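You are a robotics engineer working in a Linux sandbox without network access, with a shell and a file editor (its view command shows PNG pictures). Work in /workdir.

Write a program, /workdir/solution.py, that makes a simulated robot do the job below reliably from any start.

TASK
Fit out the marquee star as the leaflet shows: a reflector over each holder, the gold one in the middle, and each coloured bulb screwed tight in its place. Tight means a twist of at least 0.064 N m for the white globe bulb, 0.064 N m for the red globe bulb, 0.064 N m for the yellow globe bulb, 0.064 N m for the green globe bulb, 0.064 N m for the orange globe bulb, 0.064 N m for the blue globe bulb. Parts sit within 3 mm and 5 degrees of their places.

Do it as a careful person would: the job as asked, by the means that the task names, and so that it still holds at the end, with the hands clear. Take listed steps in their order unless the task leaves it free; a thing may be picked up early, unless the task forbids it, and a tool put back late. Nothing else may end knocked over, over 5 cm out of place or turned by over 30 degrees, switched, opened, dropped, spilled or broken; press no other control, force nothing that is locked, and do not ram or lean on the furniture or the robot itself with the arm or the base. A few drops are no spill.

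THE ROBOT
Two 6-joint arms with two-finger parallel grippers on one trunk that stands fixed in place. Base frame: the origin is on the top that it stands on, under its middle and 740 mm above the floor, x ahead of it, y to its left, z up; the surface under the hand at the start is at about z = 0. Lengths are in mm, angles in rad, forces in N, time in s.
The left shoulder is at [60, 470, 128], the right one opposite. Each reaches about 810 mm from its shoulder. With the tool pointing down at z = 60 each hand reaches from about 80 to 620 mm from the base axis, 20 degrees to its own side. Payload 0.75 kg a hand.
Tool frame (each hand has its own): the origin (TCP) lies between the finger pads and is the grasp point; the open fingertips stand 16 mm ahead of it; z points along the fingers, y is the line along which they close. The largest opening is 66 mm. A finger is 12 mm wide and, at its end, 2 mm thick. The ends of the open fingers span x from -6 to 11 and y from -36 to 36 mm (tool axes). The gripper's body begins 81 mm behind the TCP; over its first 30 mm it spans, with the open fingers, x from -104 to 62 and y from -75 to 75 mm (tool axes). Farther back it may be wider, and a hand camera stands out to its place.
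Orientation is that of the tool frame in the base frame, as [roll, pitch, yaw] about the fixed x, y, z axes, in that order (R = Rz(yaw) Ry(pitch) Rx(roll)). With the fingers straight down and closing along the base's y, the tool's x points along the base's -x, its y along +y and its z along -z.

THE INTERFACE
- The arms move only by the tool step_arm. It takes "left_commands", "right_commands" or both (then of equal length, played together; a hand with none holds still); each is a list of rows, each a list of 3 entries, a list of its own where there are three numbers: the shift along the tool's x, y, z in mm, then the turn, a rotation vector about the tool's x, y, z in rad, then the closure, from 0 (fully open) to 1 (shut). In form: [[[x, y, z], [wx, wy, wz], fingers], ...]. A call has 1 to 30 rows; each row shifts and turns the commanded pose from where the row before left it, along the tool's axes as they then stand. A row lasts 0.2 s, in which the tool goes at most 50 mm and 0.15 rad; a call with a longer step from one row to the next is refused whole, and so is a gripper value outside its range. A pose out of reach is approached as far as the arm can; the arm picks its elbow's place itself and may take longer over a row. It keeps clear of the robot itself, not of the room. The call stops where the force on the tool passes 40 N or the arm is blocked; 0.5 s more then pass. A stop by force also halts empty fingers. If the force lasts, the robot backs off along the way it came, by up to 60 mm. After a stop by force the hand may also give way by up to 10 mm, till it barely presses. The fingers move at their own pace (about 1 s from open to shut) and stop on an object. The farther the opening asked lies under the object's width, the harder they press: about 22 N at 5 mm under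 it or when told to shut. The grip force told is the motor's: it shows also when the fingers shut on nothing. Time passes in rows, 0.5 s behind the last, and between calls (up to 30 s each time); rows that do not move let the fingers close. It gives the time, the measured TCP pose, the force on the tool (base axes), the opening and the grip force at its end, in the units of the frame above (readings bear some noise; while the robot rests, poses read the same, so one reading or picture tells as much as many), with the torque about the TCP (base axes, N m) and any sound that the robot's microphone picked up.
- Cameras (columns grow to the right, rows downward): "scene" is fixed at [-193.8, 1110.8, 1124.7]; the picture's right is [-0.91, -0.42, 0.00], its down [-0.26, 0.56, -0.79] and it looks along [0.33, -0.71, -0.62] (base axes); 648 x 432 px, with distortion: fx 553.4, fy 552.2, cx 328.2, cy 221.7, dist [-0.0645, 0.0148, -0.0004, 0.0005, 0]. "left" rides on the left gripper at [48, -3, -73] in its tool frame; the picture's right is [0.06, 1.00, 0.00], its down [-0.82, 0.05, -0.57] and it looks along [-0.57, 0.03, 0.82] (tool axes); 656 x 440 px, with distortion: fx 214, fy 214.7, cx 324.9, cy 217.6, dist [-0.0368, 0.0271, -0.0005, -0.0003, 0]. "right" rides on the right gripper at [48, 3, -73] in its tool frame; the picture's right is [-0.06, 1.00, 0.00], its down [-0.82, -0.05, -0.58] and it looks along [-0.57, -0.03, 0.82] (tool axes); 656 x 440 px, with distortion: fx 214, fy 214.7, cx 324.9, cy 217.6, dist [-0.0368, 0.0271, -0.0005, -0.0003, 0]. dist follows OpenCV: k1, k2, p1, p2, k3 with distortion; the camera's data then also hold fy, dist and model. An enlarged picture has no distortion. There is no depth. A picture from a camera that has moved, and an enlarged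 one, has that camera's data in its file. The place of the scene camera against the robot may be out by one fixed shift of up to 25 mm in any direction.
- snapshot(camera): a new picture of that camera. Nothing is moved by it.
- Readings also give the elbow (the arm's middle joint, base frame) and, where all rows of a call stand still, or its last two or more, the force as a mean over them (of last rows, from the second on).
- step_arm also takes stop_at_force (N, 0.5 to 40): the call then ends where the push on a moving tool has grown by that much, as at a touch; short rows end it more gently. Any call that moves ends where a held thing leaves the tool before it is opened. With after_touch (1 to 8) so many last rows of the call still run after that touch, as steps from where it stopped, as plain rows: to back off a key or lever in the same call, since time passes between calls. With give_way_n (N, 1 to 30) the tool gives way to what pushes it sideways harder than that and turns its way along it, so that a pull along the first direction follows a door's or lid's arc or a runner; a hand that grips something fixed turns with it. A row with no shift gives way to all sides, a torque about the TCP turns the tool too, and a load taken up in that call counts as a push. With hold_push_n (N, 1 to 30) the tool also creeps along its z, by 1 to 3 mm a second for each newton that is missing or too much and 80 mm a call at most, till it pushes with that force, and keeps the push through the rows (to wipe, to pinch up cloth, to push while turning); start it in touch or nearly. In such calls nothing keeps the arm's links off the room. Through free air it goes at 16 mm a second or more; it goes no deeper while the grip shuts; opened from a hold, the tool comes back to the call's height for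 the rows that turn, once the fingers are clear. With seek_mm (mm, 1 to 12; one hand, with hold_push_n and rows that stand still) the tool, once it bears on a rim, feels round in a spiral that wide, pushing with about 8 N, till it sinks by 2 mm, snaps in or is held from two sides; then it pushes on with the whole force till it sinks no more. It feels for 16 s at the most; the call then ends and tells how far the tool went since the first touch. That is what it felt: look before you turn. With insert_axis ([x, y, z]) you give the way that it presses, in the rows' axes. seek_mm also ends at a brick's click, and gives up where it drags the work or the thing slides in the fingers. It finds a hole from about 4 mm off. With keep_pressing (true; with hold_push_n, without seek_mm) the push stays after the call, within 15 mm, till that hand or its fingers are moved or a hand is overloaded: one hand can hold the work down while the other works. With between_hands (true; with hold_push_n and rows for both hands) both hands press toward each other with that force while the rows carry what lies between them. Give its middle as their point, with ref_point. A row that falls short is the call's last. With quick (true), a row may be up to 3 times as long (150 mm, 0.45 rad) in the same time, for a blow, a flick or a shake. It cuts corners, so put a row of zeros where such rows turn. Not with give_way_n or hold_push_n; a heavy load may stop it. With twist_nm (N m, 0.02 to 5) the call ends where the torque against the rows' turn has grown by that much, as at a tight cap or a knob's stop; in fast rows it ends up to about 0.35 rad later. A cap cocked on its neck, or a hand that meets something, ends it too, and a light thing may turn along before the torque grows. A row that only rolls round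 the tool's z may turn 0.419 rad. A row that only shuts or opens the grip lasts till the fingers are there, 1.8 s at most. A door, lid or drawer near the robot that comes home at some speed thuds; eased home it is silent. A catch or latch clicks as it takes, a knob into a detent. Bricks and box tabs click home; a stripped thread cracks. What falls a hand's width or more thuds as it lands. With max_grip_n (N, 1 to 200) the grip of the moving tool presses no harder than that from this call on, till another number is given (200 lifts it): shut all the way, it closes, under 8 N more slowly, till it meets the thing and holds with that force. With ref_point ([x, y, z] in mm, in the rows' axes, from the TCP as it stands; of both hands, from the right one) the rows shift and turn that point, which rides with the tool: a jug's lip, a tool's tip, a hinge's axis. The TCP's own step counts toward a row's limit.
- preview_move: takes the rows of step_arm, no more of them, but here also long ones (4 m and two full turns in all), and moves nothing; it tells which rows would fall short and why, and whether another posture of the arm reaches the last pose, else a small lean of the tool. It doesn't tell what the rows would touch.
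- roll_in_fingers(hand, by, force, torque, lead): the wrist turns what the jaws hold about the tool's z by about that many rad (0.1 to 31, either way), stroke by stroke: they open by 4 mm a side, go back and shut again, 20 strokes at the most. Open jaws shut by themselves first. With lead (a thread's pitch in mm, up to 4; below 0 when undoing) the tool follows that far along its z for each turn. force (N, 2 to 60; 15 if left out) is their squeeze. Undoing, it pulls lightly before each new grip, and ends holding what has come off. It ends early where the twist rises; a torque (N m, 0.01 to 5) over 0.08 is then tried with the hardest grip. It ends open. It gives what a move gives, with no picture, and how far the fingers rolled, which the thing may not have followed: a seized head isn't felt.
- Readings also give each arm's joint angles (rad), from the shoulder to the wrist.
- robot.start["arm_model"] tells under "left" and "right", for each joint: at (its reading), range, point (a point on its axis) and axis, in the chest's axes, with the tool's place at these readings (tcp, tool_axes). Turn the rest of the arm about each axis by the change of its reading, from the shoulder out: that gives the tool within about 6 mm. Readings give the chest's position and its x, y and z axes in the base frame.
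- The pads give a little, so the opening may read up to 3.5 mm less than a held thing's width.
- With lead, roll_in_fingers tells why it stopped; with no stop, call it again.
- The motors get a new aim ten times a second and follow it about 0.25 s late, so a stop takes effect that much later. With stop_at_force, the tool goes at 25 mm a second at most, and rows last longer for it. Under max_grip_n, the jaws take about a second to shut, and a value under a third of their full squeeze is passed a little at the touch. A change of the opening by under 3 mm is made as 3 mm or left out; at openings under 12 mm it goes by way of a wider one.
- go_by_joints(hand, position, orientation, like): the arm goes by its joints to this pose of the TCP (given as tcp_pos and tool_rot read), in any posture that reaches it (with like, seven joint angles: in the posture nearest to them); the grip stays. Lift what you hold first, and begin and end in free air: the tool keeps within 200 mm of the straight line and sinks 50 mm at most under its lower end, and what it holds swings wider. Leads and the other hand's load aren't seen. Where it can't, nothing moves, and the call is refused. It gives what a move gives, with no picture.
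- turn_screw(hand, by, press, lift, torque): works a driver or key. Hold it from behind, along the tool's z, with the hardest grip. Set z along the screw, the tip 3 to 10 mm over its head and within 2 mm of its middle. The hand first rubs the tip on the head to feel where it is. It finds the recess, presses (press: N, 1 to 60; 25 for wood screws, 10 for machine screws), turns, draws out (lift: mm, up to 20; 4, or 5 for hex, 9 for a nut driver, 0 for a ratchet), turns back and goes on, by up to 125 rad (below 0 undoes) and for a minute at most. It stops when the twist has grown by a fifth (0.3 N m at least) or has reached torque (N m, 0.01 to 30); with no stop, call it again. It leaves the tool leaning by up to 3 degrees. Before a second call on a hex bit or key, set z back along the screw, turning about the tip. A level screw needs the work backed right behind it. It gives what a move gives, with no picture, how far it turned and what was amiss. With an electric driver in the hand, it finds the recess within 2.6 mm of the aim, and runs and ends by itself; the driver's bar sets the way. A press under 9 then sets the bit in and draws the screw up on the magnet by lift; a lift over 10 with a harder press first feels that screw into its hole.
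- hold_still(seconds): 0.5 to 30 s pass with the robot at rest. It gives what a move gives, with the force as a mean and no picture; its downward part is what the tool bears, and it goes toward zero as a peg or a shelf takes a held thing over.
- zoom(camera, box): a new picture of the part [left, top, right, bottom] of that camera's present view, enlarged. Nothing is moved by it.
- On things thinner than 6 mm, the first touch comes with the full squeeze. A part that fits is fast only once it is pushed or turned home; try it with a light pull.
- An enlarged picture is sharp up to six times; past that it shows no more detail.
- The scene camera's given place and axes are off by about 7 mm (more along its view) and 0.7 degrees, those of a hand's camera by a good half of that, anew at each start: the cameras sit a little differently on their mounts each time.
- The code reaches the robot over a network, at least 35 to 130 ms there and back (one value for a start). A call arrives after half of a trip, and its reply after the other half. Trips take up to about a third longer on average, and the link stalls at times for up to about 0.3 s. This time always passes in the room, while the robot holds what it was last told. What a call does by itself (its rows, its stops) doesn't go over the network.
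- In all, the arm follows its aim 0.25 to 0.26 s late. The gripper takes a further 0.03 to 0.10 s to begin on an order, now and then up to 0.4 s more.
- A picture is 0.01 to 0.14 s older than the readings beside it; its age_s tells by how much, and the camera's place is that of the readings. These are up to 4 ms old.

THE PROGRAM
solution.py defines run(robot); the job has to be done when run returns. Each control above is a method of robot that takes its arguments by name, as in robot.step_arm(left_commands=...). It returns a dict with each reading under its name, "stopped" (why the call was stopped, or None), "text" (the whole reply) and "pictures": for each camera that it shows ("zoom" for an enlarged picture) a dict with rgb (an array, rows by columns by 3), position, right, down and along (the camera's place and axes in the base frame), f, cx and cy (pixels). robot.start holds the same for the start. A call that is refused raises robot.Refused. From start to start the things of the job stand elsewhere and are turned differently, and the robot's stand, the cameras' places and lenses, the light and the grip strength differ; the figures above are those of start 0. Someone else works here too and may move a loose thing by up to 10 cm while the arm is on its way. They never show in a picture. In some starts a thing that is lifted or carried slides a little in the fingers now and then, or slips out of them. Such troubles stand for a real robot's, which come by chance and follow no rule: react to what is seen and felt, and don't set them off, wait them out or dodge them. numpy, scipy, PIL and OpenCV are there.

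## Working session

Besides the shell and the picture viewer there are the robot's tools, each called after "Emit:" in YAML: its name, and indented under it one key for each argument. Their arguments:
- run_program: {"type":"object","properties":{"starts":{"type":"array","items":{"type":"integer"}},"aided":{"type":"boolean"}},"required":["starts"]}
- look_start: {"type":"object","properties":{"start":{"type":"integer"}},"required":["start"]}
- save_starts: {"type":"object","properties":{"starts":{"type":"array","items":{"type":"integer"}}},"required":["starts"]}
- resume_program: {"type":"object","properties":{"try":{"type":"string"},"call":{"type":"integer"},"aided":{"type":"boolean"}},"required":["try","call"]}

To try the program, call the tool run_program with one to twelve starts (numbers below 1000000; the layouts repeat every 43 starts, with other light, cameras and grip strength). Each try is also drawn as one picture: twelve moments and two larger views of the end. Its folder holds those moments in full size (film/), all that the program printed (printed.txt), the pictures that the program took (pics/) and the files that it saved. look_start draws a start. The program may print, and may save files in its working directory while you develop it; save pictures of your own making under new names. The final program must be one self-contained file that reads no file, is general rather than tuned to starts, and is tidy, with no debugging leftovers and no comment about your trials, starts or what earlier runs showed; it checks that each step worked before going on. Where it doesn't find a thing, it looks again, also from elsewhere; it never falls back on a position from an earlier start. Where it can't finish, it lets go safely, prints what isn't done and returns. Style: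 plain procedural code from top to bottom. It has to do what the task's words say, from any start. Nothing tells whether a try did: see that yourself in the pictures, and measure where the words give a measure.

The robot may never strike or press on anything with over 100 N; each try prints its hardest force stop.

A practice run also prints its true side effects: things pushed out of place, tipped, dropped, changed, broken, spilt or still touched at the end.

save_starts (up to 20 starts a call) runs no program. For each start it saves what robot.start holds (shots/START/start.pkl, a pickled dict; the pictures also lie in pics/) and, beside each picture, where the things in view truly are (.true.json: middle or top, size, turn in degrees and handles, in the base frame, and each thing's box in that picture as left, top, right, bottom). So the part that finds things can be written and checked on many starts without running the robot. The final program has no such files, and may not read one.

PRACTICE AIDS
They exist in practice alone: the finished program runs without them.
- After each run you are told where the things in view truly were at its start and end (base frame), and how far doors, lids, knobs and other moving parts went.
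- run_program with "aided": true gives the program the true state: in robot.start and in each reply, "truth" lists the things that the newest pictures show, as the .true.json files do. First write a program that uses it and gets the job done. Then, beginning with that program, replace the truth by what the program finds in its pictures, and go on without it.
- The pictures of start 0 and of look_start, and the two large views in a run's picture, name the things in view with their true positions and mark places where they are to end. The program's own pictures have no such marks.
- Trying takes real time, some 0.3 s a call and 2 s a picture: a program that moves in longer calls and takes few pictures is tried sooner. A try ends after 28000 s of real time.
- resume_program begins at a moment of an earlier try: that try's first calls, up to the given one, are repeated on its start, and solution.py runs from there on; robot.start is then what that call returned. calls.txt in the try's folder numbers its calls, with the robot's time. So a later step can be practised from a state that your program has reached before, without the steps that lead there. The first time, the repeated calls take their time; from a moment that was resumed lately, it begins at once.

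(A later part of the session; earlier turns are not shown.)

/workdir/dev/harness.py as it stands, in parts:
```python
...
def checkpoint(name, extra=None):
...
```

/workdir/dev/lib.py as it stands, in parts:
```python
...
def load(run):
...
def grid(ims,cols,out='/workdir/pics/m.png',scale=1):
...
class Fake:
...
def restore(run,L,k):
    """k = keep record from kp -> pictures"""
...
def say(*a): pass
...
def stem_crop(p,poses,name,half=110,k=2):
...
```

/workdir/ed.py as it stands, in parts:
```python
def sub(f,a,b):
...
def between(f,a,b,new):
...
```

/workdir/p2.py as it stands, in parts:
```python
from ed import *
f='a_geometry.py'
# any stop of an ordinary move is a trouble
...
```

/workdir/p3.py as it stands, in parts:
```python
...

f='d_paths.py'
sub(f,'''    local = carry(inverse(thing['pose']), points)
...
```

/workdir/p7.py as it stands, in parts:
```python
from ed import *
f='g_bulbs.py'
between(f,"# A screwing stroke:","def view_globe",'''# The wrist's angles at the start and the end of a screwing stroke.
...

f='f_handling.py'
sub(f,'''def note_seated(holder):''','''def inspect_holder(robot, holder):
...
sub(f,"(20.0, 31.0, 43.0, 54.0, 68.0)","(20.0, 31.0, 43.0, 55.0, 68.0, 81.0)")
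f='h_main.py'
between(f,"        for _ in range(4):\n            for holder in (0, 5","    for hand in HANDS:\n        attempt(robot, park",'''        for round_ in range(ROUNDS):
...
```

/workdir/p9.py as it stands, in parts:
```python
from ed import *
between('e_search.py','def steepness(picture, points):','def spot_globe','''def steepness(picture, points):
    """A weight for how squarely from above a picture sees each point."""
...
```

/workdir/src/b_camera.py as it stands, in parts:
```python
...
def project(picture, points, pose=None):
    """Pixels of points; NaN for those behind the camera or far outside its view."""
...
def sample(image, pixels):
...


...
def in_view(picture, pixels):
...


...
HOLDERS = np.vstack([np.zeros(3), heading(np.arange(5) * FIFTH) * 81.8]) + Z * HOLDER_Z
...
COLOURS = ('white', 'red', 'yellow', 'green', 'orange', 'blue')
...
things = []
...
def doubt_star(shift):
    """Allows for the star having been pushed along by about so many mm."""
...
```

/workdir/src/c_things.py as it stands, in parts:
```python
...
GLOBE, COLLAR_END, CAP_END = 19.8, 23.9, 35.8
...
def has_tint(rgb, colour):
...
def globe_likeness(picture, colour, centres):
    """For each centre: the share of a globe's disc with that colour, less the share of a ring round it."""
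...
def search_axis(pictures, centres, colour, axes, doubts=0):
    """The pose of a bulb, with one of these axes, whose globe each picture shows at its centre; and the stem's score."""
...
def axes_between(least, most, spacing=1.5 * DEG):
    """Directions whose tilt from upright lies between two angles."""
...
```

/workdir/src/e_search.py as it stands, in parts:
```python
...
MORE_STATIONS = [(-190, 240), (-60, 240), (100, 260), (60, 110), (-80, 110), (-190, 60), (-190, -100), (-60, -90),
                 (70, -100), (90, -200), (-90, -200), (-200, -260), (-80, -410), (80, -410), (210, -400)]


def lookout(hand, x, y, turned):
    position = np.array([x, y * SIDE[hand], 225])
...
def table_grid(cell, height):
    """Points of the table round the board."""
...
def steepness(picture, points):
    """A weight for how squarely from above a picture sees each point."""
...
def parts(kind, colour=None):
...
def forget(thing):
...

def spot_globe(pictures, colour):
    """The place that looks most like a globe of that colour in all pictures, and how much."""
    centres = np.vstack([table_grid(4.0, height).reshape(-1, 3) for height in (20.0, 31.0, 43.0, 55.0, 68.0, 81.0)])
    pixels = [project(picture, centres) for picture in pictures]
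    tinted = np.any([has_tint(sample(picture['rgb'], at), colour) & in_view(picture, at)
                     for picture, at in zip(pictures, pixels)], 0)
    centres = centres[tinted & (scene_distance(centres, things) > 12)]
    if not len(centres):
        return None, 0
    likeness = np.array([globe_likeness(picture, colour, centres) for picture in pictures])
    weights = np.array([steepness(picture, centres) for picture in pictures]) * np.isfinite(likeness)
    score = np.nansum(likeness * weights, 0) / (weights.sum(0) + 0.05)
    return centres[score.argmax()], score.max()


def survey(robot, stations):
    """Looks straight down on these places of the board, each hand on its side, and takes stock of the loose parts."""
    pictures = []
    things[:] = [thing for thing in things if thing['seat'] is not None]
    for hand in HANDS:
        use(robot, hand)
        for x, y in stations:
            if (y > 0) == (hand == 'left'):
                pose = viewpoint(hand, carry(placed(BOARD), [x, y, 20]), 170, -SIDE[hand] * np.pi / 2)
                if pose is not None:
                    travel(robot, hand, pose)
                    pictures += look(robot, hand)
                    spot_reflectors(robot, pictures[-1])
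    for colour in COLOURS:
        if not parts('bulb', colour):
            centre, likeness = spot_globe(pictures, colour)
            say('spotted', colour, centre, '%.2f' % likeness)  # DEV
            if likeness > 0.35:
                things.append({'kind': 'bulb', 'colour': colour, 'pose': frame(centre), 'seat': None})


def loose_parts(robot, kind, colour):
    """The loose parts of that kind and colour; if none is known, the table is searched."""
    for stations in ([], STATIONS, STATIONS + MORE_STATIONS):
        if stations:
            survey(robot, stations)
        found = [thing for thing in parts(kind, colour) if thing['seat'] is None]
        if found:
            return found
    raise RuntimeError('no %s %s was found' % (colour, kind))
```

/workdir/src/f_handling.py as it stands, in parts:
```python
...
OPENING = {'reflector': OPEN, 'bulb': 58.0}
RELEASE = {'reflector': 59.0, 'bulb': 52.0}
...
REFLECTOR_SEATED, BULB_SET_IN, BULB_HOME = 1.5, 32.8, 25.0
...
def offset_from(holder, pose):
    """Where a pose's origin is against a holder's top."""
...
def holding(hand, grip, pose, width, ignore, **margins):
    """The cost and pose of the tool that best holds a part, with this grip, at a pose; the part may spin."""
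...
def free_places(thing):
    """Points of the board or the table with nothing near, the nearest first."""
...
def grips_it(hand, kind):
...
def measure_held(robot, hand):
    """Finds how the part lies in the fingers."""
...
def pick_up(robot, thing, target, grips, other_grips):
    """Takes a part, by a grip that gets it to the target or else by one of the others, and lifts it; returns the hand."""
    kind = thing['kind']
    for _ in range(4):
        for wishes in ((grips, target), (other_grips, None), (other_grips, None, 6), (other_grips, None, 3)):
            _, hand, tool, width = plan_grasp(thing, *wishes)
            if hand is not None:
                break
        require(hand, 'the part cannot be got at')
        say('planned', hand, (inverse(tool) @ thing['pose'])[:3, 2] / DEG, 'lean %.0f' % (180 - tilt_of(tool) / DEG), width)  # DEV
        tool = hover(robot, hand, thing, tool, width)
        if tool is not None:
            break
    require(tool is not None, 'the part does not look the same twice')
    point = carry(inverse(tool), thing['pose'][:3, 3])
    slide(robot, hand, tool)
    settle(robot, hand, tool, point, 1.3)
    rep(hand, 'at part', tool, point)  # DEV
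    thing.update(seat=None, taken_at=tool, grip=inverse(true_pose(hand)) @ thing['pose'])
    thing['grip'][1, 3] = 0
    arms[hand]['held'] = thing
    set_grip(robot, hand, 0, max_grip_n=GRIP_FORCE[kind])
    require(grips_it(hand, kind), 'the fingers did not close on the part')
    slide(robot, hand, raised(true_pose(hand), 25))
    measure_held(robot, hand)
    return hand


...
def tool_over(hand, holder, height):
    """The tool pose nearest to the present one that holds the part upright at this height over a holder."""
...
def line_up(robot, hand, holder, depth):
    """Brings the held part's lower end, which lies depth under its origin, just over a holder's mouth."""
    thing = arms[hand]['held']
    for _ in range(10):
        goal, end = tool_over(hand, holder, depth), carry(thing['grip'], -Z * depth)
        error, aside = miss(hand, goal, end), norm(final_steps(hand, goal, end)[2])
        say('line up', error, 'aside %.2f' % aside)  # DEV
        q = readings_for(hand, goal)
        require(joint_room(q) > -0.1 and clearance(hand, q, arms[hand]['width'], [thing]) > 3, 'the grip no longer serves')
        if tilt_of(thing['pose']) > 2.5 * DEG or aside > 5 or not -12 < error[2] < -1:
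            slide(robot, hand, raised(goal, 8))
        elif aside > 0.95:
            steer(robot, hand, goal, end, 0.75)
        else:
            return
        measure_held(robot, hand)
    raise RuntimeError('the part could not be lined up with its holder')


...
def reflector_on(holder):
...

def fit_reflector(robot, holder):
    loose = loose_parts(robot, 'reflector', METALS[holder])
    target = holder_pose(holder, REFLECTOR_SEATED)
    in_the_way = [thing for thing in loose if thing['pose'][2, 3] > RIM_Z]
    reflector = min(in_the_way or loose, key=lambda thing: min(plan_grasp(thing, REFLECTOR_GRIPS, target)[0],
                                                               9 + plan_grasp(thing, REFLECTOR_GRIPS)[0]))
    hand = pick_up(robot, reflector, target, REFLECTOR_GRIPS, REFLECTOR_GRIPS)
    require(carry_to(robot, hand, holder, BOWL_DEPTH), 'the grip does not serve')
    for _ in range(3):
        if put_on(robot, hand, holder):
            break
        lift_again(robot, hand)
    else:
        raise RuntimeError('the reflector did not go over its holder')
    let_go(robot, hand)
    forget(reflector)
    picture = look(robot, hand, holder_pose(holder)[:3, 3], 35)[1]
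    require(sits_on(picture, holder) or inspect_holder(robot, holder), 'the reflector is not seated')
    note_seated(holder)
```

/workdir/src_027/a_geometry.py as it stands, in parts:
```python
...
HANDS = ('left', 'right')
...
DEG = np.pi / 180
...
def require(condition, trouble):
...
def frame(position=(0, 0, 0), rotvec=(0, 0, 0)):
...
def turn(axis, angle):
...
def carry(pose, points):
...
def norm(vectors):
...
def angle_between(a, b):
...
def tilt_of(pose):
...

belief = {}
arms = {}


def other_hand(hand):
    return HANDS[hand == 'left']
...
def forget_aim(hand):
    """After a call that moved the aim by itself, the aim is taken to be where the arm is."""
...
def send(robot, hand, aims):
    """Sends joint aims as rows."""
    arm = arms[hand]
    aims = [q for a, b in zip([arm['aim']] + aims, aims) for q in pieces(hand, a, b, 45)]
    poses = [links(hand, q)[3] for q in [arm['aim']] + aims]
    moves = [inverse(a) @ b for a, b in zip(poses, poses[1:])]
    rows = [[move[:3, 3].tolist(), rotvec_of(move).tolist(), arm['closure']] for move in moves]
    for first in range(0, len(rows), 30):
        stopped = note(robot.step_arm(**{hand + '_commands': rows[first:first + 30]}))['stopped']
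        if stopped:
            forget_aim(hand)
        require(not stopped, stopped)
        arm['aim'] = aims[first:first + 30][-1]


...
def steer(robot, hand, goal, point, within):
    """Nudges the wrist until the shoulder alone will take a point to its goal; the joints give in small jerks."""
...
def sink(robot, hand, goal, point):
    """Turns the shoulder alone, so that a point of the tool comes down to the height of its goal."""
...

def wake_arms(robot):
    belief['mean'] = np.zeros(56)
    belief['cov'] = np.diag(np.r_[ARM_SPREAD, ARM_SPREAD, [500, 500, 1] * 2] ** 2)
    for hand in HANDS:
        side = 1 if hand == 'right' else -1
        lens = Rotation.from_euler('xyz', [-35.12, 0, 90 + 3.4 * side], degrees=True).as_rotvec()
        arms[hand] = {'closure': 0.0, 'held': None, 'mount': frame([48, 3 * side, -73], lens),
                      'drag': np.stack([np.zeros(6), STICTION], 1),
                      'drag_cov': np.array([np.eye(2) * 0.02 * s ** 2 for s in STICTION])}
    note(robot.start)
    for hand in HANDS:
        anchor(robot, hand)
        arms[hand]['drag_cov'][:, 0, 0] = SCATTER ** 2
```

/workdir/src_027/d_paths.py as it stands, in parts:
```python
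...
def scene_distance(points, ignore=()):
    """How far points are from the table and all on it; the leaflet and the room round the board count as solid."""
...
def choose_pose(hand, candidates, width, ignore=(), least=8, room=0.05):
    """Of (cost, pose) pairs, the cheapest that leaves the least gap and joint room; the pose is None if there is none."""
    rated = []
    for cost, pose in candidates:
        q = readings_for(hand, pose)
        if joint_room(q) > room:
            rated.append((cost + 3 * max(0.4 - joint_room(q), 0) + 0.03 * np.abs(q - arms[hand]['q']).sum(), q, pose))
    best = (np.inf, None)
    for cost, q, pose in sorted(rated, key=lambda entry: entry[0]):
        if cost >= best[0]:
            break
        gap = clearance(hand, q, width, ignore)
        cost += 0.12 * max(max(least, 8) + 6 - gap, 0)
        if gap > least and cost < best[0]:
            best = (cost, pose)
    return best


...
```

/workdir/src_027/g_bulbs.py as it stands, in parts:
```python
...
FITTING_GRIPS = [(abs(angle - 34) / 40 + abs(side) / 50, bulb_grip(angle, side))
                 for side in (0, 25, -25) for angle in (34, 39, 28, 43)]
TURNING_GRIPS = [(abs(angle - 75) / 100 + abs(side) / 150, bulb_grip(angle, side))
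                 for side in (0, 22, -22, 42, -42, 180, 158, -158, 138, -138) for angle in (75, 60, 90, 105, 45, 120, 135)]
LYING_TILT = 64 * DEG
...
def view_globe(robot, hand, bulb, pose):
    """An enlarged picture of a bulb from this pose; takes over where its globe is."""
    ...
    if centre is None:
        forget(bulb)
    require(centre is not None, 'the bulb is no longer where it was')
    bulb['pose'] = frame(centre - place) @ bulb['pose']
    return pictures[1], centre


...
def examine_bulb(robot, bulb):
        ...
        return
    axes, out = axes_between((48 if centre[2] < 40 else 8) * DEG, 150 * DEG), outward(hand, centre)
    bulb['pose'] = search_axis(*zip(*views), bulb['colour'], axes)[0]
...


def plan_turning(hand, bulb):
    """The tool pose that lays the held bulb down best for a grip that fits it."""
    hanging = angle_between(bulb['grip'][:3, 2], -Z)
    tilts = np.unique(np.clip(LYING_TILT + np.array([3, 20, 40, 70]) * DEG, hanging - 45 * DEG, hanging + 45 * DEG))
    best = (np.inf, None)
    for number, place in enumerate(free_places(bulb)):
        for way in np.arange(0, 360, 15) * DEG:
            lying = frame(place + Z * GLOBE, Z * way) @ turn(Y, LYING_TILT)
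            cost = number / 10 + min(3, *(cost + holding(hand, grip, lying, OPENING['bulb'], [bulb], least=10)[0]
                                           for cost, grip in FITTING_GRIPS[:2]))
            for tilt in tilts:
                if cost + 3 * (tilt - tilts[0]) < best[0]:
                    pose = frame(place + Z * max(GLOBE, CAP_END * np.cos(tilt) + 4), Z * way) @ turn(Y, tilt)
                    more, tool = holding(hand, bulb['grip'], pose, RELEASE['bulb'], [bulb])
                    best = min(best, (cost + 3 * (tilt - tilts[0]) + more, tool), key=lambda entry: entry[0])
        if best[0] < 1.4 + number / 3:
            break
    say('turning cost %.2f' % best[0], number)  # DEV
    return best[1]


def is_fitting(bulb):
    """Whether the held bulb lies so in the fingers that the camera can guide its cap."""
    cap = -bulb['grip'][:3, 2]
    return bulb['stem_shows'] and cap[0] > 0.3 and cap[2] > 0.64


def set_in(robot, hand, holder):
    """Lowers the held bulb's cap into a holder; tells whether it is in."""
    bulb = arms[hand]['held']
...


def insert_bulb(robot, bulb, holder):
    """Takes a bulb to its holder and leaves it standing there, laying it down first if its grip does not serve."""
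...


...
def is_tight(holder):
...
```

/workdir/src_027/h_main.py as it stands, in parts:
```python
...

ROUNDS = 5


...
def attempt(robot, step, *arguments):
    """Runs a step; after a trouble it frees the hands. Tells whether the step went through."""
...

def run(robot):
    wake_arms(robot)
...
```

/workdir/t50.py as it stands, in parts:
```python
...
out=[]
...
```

View /workdir/pics/m.png

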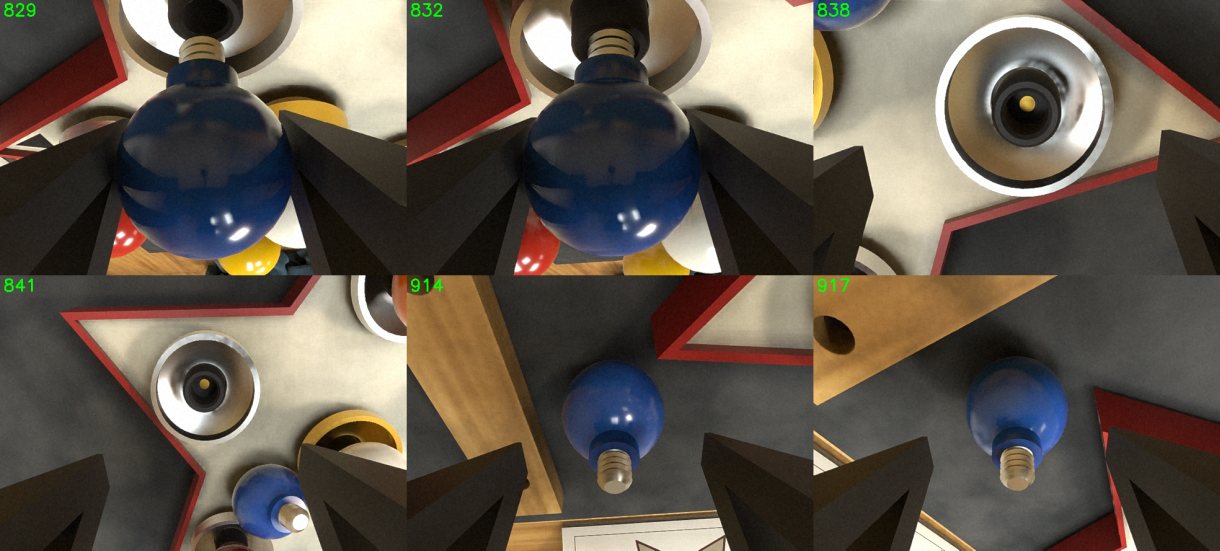

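```bash
cd /workdir; cat > t70.py <<'EOF'
import glob,re,numpy as np
R=[]
for run in sorted(glob.glob('runs/02[2-9]*')+glob.glob('runs/03*')+glob.glob('runs/04*')):
    try: T=open(run+'/out.txt').read().split('\n')
    except: continue
    for i,l in enumerate(T):
        if 'set in:' in l:
            nxt=[x for x in T[i+1:i+8] if 'look' not in x][:1]
            if nxt and ('globe on' in nxt[0] or 'TROUBLE' in nxt[0]):
                v=[float(x) for x in re.findall(r'-?\d+\.\d*',l.split('globe')[1])];t=float(T[i-1].split('tilt')[1])
                R.append((t,np.hypot(*v[:2]),v[2],np.hypot(*v[3:5]),run[5:],l.split()[0][1:],nxt[0].split(']',1)[1][:40]))
print(len(R),'tilt pct',np.percentile([r[0] for r in R],[10,50,90]),'height',np.percentile([r[2] for r in R],[10,50,90]))
for r in sorted(R,reverse=True)[:12]+[r for r in R if 'TROUBLE' in r[6]]: print('%.1f off %.1f h %.1f tip %.1f'%r[:4],*r[4:])
EOF
python3 t70.py
```

```text
140 tilt pct [0.5  1.2  2.71] height [31.989 32.49  33.375]
5.3 off 1.4 h 33.8 tip 2.1 022_start0 853  globe on 858 [-0.47 -0.47 32.69]
4.6 off 2.4 h 33.7 tip 0.7 027_start6 268  globe on [ 0.34 -0.13 33.72]
4.4 off 1.4 h 33.2 tip 1.5 022_start17 657  globe on 663 [-0.19  0.72 32.41]
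4.1 off 2.1 h 33.0 tip 0.5 028_start15 833  TROUBLE fit_bulb the bulb does not stan
4.1 off 1.0 h 33.5 tip 1.7 024_start6 529  globe on [-0.39 -0.05 32.54]
4.0 off 1.1 h 32.3 tip 1.4 028_start12 502  globe on [ 0.02 -0.06 32.51]
3.4 off 1.1 h 32.7 tip 1.0 028_start8 321  globe on [ 0.54  0.   33.04]
3.4 off 0.6 h 32.4 tip 1.5 028_start7 840  globe on [-0.27  0.23 32.93]
3.2 off 0.7 h 32.6 tip 1.7 028_start2 293  globe on [ 0.57 -0.07 33.52]
3.1 off 0.3 h 31.9 tip 2.2 027_start16 863  globe on [ 0.29  0.11 33.86]
3.0 off 0.6 h 32.0 tip 2.3 028_start2 807  globe on [ 0.64 -0.53 34.03]
2.9 off 1.0 h 32.6 tip 1.0 028_start44 838  globe on [-0.18  0.48 32.93]
1.5 off 1.0 h 39.1 tip 2.0 022_start0 393  TROUBLE fit_bulb the part has slipped o
2.0 off 2.7 h 37.1 tip 2.0 022_start0 484  TROUBLE fit_bulb the part has slipped o
1.3 off 0.6 h 37.1 tip 0.6 022_start0 570  TROUBLE fit_bulb the part does not show
2.7 off 3.0 h 35.7 tip 2.1 022_start0 673  TROUBLE fit_bulb the part does not show
0.3 off 1.4 h 35.0 tip 1.5 022_start17 365  TROUBLE fit_bulb the part does not show
1.5 off 2.1 h 36.2 tip 2.4 022_start23 825  TROUBLE fit_bulb the part does not show
4.1 off 2.1 h 33.0 tip 0.5 028_start15 833  TROUBLE fit_bulb the bulb does not stan
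```

```bash
cd /workdir; cat > t71.py <<'EOF'
exec(open('dev/lib.py').read())
run,st,L,K=load('028_start15');wake_arms(Fake(st));ims=[]
for calls in ((841,844,847),(881,884,887),(911,914,917),(939,942,945)):
    views=[]
    for c in calls:
        k=[k for k in K if k[1]=='globe' and k[2][1]['call']==c][0];views.append((restore(run,L,k)[1],k[7]))
    for n in (1,2,3):
        pose,score=search_axis(*zip(*views[:n]),'blue',axes_between(8*DEG,180*DEG))
        print(calls[0],n,'tilt %.0f way %.0f score %.0f'%(tilt_of(pose)/DEG,np.arctan2(*pose[1::-1,2])/DEG,score))
    if calls[0] in (881,911,939):
        for p,c in views:
            q=pose.copy();q[:3,3]=c;ims.append(stem_crop(p,[q],str(p['call']),110,1))
grid(ims,3,scale=1.5)
EOF
python3 t71.py
```

```text
841 1 tilt 159 way 6 score 23
841 2 tilt 159 way 4 score 58
841 3 tilt 159 way 3 score 83
881 1 tilt 158 way 4 score 41
881 2 tilt 159 way 6 score 61
881 3 tilt 159 way 6 score 96
911 1 tilt 180 way -173 score 42
911 2 tilt 179 way -167 score 70
911 3 tilt 179 way -137 score 103
939 1 tilt 180 way -143 score 40
939 2 tilt 179 way -12 score 69
939 3 tilt 179 way -127 score 101
```

View /workdir/pics/m.png

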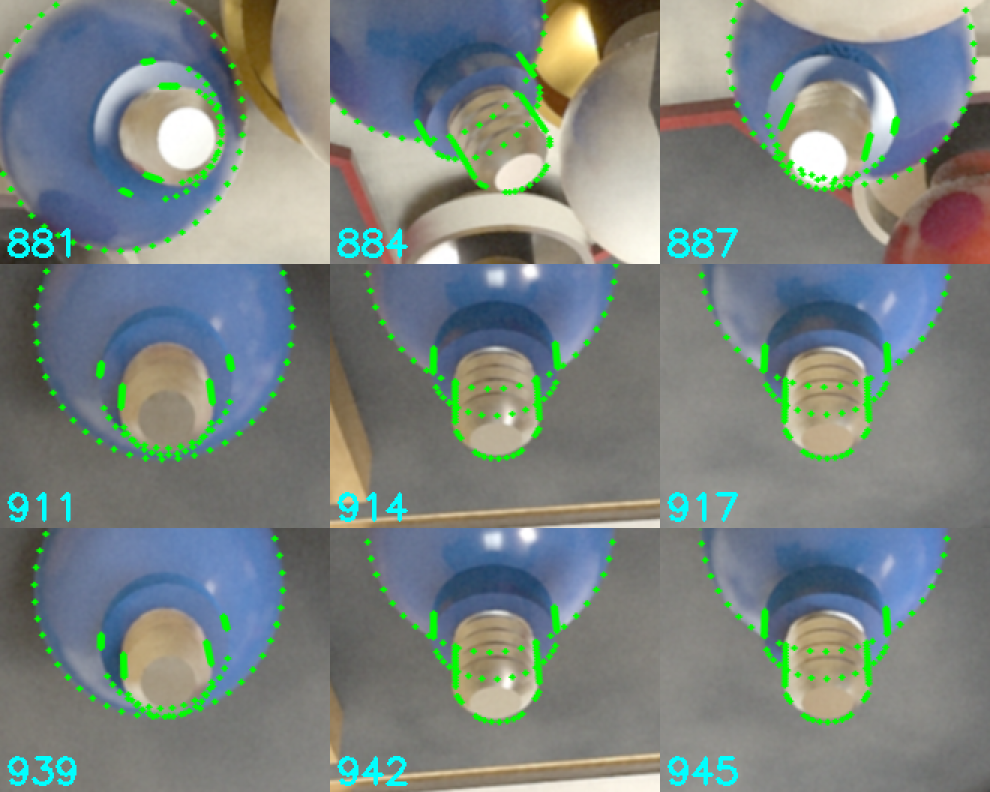

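```bash
cd /workdir; n=$(grep -n "could not be lined" runs/028_start2/out.txt | head -1 | cut -d: -f1); head -$n runs/028_start2/out.txt | grep -E "line up|grip " | tail -22 | cut -d' ' -f3- | tr -s ' ' | paste - - | cut -c1-150; cat > t72.py <<'EOF'
import glob,collections
C=collections.Counter()
for f in glob.glob('runs/02[78]*/out.txt')+glob.glob('runs/03*/out.txt'):
    n=0
    for l in open(f):
        if 'line up' in l: n+=1
        elif n and ('put on' in l or 'set in' in l or 'TROUBLE' in l): C[n]+=1;n=0
print(sorted(C.items()))
EOF
python3 t72.py
```

```text
grip [ 1.71 -0.36 2.05] [-36.18 19.01 -40.15] tilt 92.7	grip [ 1.94 -0.3 1.72] [-35.84 19.1 -40.42] tilt 0.9
line up [ -0.96 -1.52 -21.44] aside 0.52	grip [ 1.98 -0.32 1.66] [-35.48 18.97 -40.79] tilt 0.5
line up [ 0.46 0.2 -6.88] aside 1.37	grip [ 1.96 -0.28 1.68] [-35.61 19.18 -40.58] tilt 0.3
line up [-0.38 0.62 -5.05] aside 1.39	grip [ 1.99 -0.33 1.66] [-34.99 18.87 -41.26] tilt 1.6
line up [-0.55 -1.52 -4.55] aside 1.49	grip [ 1.96 -0.29 1.68] [-35.69 19.16 -40.52] tilt 0.3
line up [-0.76 0.4 -2.06] aside 1.04	grip [ 1.98 -0.31 1.67] [-34.67 18.5 -41.7 ] tilt 2.1
line up [ 0.77 -0.85 -1.99] aside 1.40	grip [ 1.98 -0.34 1.62] [-34.5 18.65 -41.77] tilt 1.7
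line up [-0.11 0.12 -0.72] aside 0.26	grip [ 2. -0.32 1.62] [-35.08 18.92 -41.16] tilt 0.7
line up [-0.92 1.4 -9.36] aside 2.81	grip [ 1.98 -0.3 1.66] [-35.52 19.04 -40.73] tilt 0.8
line up [ -1.37 -0.4 -13.12] aside 0.91	grip [ 2.01 -0.32 1.62] [-34.88 18.86 -41.36] tilt 0.8
line up [ 0.22 -0.04 -7.59] aside 1.09	grip [ 2.01 -0.33 1.64] [-35.52 19.04 -40.72] tilt 0.4
[(2, 26), (3, 120), (4, 14), (5, 8), (6, 5), (7, 2), (8, 1), (10, 1)]
```

```bash
cd /workdir; cat > p10.py <<'EOF'
from ed import *
sub('g_bulbs.py',"* DEG, 150 * DEG), outward","* DEG, np.pi), outward")
sub('g_bulbs.py',"(75, 60, 90, 105, 45, 120, 135)]","(75, 60, 90, 105, 45, 120, 135, 150)]")
between('g_bulbs.py','def plan_turning','def is_fitting','''def plan_turning(hand, bulb):
    """The tool pose that lays the held bulb down best for a grip that fits it; one let go nearly level stays so."""
    hanging = angle_between(bulb['grip'][:3, 2], -Z)
    tilts = np.unique(np.clip(LYING_TILT + np.array([3, 20, 40, 70]) * DEG, hanging - 45 * DEG, hanging + 45 * DEG))
    best = (np.inf, None)
    for number, place in enumerate(free_places(bulb)):
        for way in np.arange(0, 360, 15) * DEG:
            for tilt in tilts:
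                pose = frame(place + Z * max(GLOBE, CAP_END * np.cos(tilt) + 4), Z * way) @ turn(Y, tilt)
                cost = number / 10 + 3 * (tilt - tilts[0])
                if tilt > LYING_TILT + 11 * DEG:
                    cost += 2.5
                elif cost < best[0]:
                    lying = pose @ turn(Y, LYING_TILT - tilt)
                    cost += min(2.5, *(more + holding(hand, grip, lying, OPENING['bulb'], [bulb], least=10)[0]
                                       for more, grip in FITTING_GRIPS[:2]))
                if cost < best[0]:
                    more, tool = holding(hand, bulb['grip'], pose, RELEASE['bulb'], [bulb])
                    best = min(best, (cost + more, tool), key=lambda entry: entry[0])
        if best[0] < 1.4 + number / 3:
            break
    say('turning cost %.2f' % best[0], number)  # DEV
    return best[1]


''')
between('g_bulbs.py',"    for _ in range(3):\n        sink(robot, hand, tool_over(hand, holder, BULB_SET_IN","def insert_bulb",'''    for tries_left in (2, 1, 0):
        sink(robot, hand, tool_over(hand, holder, BULB_SET_IN - 2.5), carry(bulb['grip'], -Z * CAP_END))
        doubt_star(0.3)
        measure_held(robot, hand)
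        globe, tip = offset_from(holder, bulb['pose']), offset_from(holder, bulb['pose'] @ frame(-Z * CAP_END))
        say('set in: globe', globe, 'tip', tip)  # DEV
        if norm(tip[:2]) > 2.5 or tilt_of(bulb['pose']) > 9 * DEG:
            return False
        if globe[2] < BULB_SET_IN + 1.3:
            if norm(globe[:2]) < 1.7 or not tries_left:
                return True
            steer(robot, hand, tool_over(hand, holder, globe[2]), bulb['grip'][:3, 3], 0.9)
    return False


''')
sub('g_bulbs.py','''"""Lowers the held bulb's cap into a holder; tells whether it is in."""''','''"""Lowers the held bulb's cap into a holder and stands it upright; tells whether it is in."""''')
sub('f_handling.py',"    for _ in range(10):\n        goal, end","    for tries in range(12):\n        goal, end")
sub('f_handling.py',"elif aside > 0.95:","elif aside > max(0.95, 0.6 + 0.12 * tries):")
sub('f_handling.py',"if tilt_of(thing['pose']) > 2.5 * DEG or","if tilt_of(thing['pose']) > max(2.5, 0.5 * tries) * DEG or")
# setbacks
sub('a_geometry.py',"belief = {}\narms = {}\n","belief = {}\narms = {}\n# The hands and postures at which a move was stopped or a grasp missed.\nsetbacks = []\n")
sub('a_geometry.py',"        if stopped:\n            forget_aim(hand)\n        require","        if stopped:\n            forget_aim(hand)\n            setbacks.append((hand, aims[-1]))\n        require")
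sub('a_geometry.py',"def wake_arms(robot):\n","def wake_arms(robot):\n")
sub('d_paths.py',"""            rated.append((cost + 3 * max""","""            cost += sum(np.exp(-(np.abs(q - there).sum() / 0.6) ** 2) for which, there in setbacks if which == hand)
            rated.append((cost + 3 * max""")
sub('f_handling.py',"""    require(grips_it(hand, kind), 'the fingers did not close on the part')
""","""    if not grips_it(hand, kind):
        setbacks.append((hand, arms[hand]['q']))
        raise RuntimeError('the fingers did not close on the part')
""")
EOF
python3 p10.py; cat t53.py | head -30; cat sm.py
```

```text
exec(open('dev/lib.py').read())
from tr import things as truth
import time
things=[]
from_cp('022_start4/cp_65');belief['mean'][:50]=0
for h in HANDS: arms[h]['q']=readings_for(h,lookout(h,*PARKING))
for s in map(int,sys.argv[1:]):
    T=truth(s);st=[t for t in T if t['name']=='marquee star'][0]['centre']
    belief['mean'][STAR]=[st[0]-23.7,-47,0];belief['mean'][BOARD]=[st[0]-2,-47,0]
    B=[t for t in T if 'bulb' in t['name']]
    for t in B:
        if t['tilt']<20: continue
        things[:]=[];[note_seated(h) for h in range(6)]
        things+= [{'kind':'bulb','pose':frame(np.array(o['centre'])+Z*4),'seat':None} for o in B if o is not t]
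        res='';v='';t0=time.time();tilt=(64 if t['centre'][2]<21 else t['tilt'])*DEG
        for way in range(0,360,30):
            ax=heading(np.array(way*DEG))*np.sin(tilt)+Z*np.cos(tilt)
            c=np.array(t['centre'])+8*ax
            if t['centre'][2]<21: c[2]=19.8
            b={'kind':'bulb','pose':frame(c)@swing(Z,ax),'seat':None}
            if scene_distance(b['pose'][:3,3][None])[0]<15 or scene_distance(carry(b['pose'],-Z*32)[None])[0]<1: res+='.';continue
            res+='T' if plan_grasp(b,TURNING_GRIPS)[1] else 'c' if plan_grasp(b,TURNING_GRIPS,None,6)[1] else 'd' if plan_grasp(b,TURNING_GRIPS,None,3)[1] else 'X'
        c=np.array(t['centre'],float);h=nearest_hand(c)
        v=''.join('v' if viewpoint(h,c,*a) is not None else '-' for a in [(70,)]+[(55,outward(h,c)+f,20*DEG) for f in np.arange(-1.5,1.6,.75)])
        if 'X' in res or 'c' in res or 'd' in res or 'T' not in res or '-' in v: print(s,t['name'][0],t['centre'],t['tilt'],'yaw',t['yaw'],res,v,'%.0fs'%(time.time()-t0),flush=True)
import sys,glob,re
for f in sorted(glob.glob('/workdir/runs/%s*/out.txt'%sys.argv[1])):
    L=open(f).read().splitlines();print('---',f.split('/')[-2],L[-1][:12], 'twists',' '.join(re.search(r'twist (\S+)',l)[1] for l in L if '] twist' in l))
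    last=''
    for l in L:
        if '===' in l: last=l.split('=== ')[1]
        if 'TROUBLE' in l or 'Error' in l or ('STOPPED' in l and 'torque grew' not in l): print('  ',last,'|',l[:190])
    p=open(f.replace('out.txt','printed.txt')).read()
    if 'Not done' in p: print('   ',' '.join(l for l in p.splitlines() if 'Not done' in l))
```

```bash
cd /workdir; grep -h "spotted [a-z]* \[" runs/02[789]*/out.txt | grep -v "spotted reflector" | awk '{print $4,$NF}' | sort -k1,1 -k2,2n | awk '{a[$1]=a[$1]" "$2} END{for(k in a){n=split(a[k],v," ");print k,n,v[1],v[2],v[3],v[4],"...",v[int(n/2)],v[n]}}'
```

```text
orange 35 0.61 0.66 0.72 0.72 ... 0.76 0.82
red 35 0.53 0.57 0.57 0.65 ... 0.72 0.79
yellow 37 0.83 0.84 0.84 0.84 ... 0.87 0.92
white 34 0.73 0.73 0.77 0.77 ... 0.84 0.95
green 37 0.67 0.70 0.73 0.74 ... 0.81 0.85
blue 38 0.45 0.56 0.57 0.58 ... 0.68 0.84
```

```bash
cd /workdir; cat > p11.py <<'EOF'
from ed import *
between('e_search.py','def spot_globe','def survey','''def spot_globe(pictures, colour):
    """The place that looks most like a globe of that colour in all pictures; None if there is none."""
    centres = np.vstack([table_grid(4.0, height).reshape(-1, 3) for height in (20.0, 31.0, 43.0, 55.0, 68.0, 81.0)])
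    pixels = [project(picture, centres) for picture in pictures]
    tinted = np.any([has_tint(sample(picture['rgb'], at), colour) & in_view(picture, at)
                     for picture, at in zip(pictures, pixels)], 0)
    centres = centres[tinted & (scene_distance(centres, things) > 12)]
    if not len(centres):
        return None
    likeness = np.array([globe_likeness(picture, colour, centres) for picture in pictures])
    weights = np.array([steepness(picture, centres) for picture in pictures]) * np.isfinite(likeness)
    score = np.nansum(likeness * weights, 0) / (weights.sum(0) + 0.05)
    misses = sum(norm(centres - place) < 30 for which, place in sought_in_vain if which == colour)
    say('spotted', colour, centres[score.argmax()], '%.2f' % score.max())  # DEV
    return centres[np.where(score > 0.3, score - 0.3 * misses, -np.inf).argmax()] if score.max() > 0.3 else None


''')
between('e_search.py',"        if not parts('bulb', colour):\n","def loose_parts","""        centre = None if parts('bulb', colour) else spot_globe(pictures, colour)
        if centre is not None:
            things.append({'kind': 'bulb', 'colour': colour, 'pose': frame(centre), 'seat': None})


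""")
sub('e_search.py',"(80, -410), (210, -400)]\n","(80, -410), (210, -400)]\n# The colours and places of bulbs that a closer look did not find.\nsought_in_vain = []\n")
sub('g_bulbs.py',"        forget(bulb)\n    require(centre is not None, 'the bulb is no","        forget(bulb)\n        sought_in_vain.append((bulb['colour'], place))\n    require(centre is not None, 'the bulb is no")
between('h_main.py','def run(robot):',None,'''def work(robot, step, holder, is_done):
    """Tries a step twice at most; after many knocks and misses nothing more is tried."""
    for _ in range(2):
        if not is_done(holder) and len(setbacks) < MOST_SETBACKS:
            attempt(robot, step, holder)
            checkpoint('%d' % len(_LOG))  # DEV


def run(robot):
    wake_arms(robot)
    if attempt(robot, get_bearings):
        for round_ in range(ROUNDS):
            for holder in (0, 5, 1, 4, 2, 3):
                work(robot, fit_reflector, holder, has_reflector)
            if round_ >= 2 or all(map(has_reflector, range(len(HOLDERS)))):
                for holder in sorted(range(len(HOLDERS)), key=bulb_order):
                    work(robot, fit_bulb, holder, lambda holder: is_tight(holder) or not has_reflector(holder))
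    for hand in HANDS:
        attempt(robot, park, hand)
    for holder, colour in enumerate(COLOURS):
        if not has_reflector(holder):
            print('Not done: the reflector for the %s bulb.' % colour)
        if not is_tight(holder):
            print('Not done: the %s bulb.' % colour)
''')
sub('h_main.py',"ROUNDS = 5\n","ROUNDS, MOST_SETBACKS = 5, 10\n")
sub('f_handling.py',"def fit_reflector(robot, holder):","def has_reflector(holder):\n    return reflector_on(holder) is not None\n\n\ndef fit_reflector(robot, holder):")
EOF
python3 p11.py; echo "" > dev/x1.py; echo "ROUNDS = 3" >> dev/x1.py; ./mk.sh dev/x1.py
```

```text
(no output)
```

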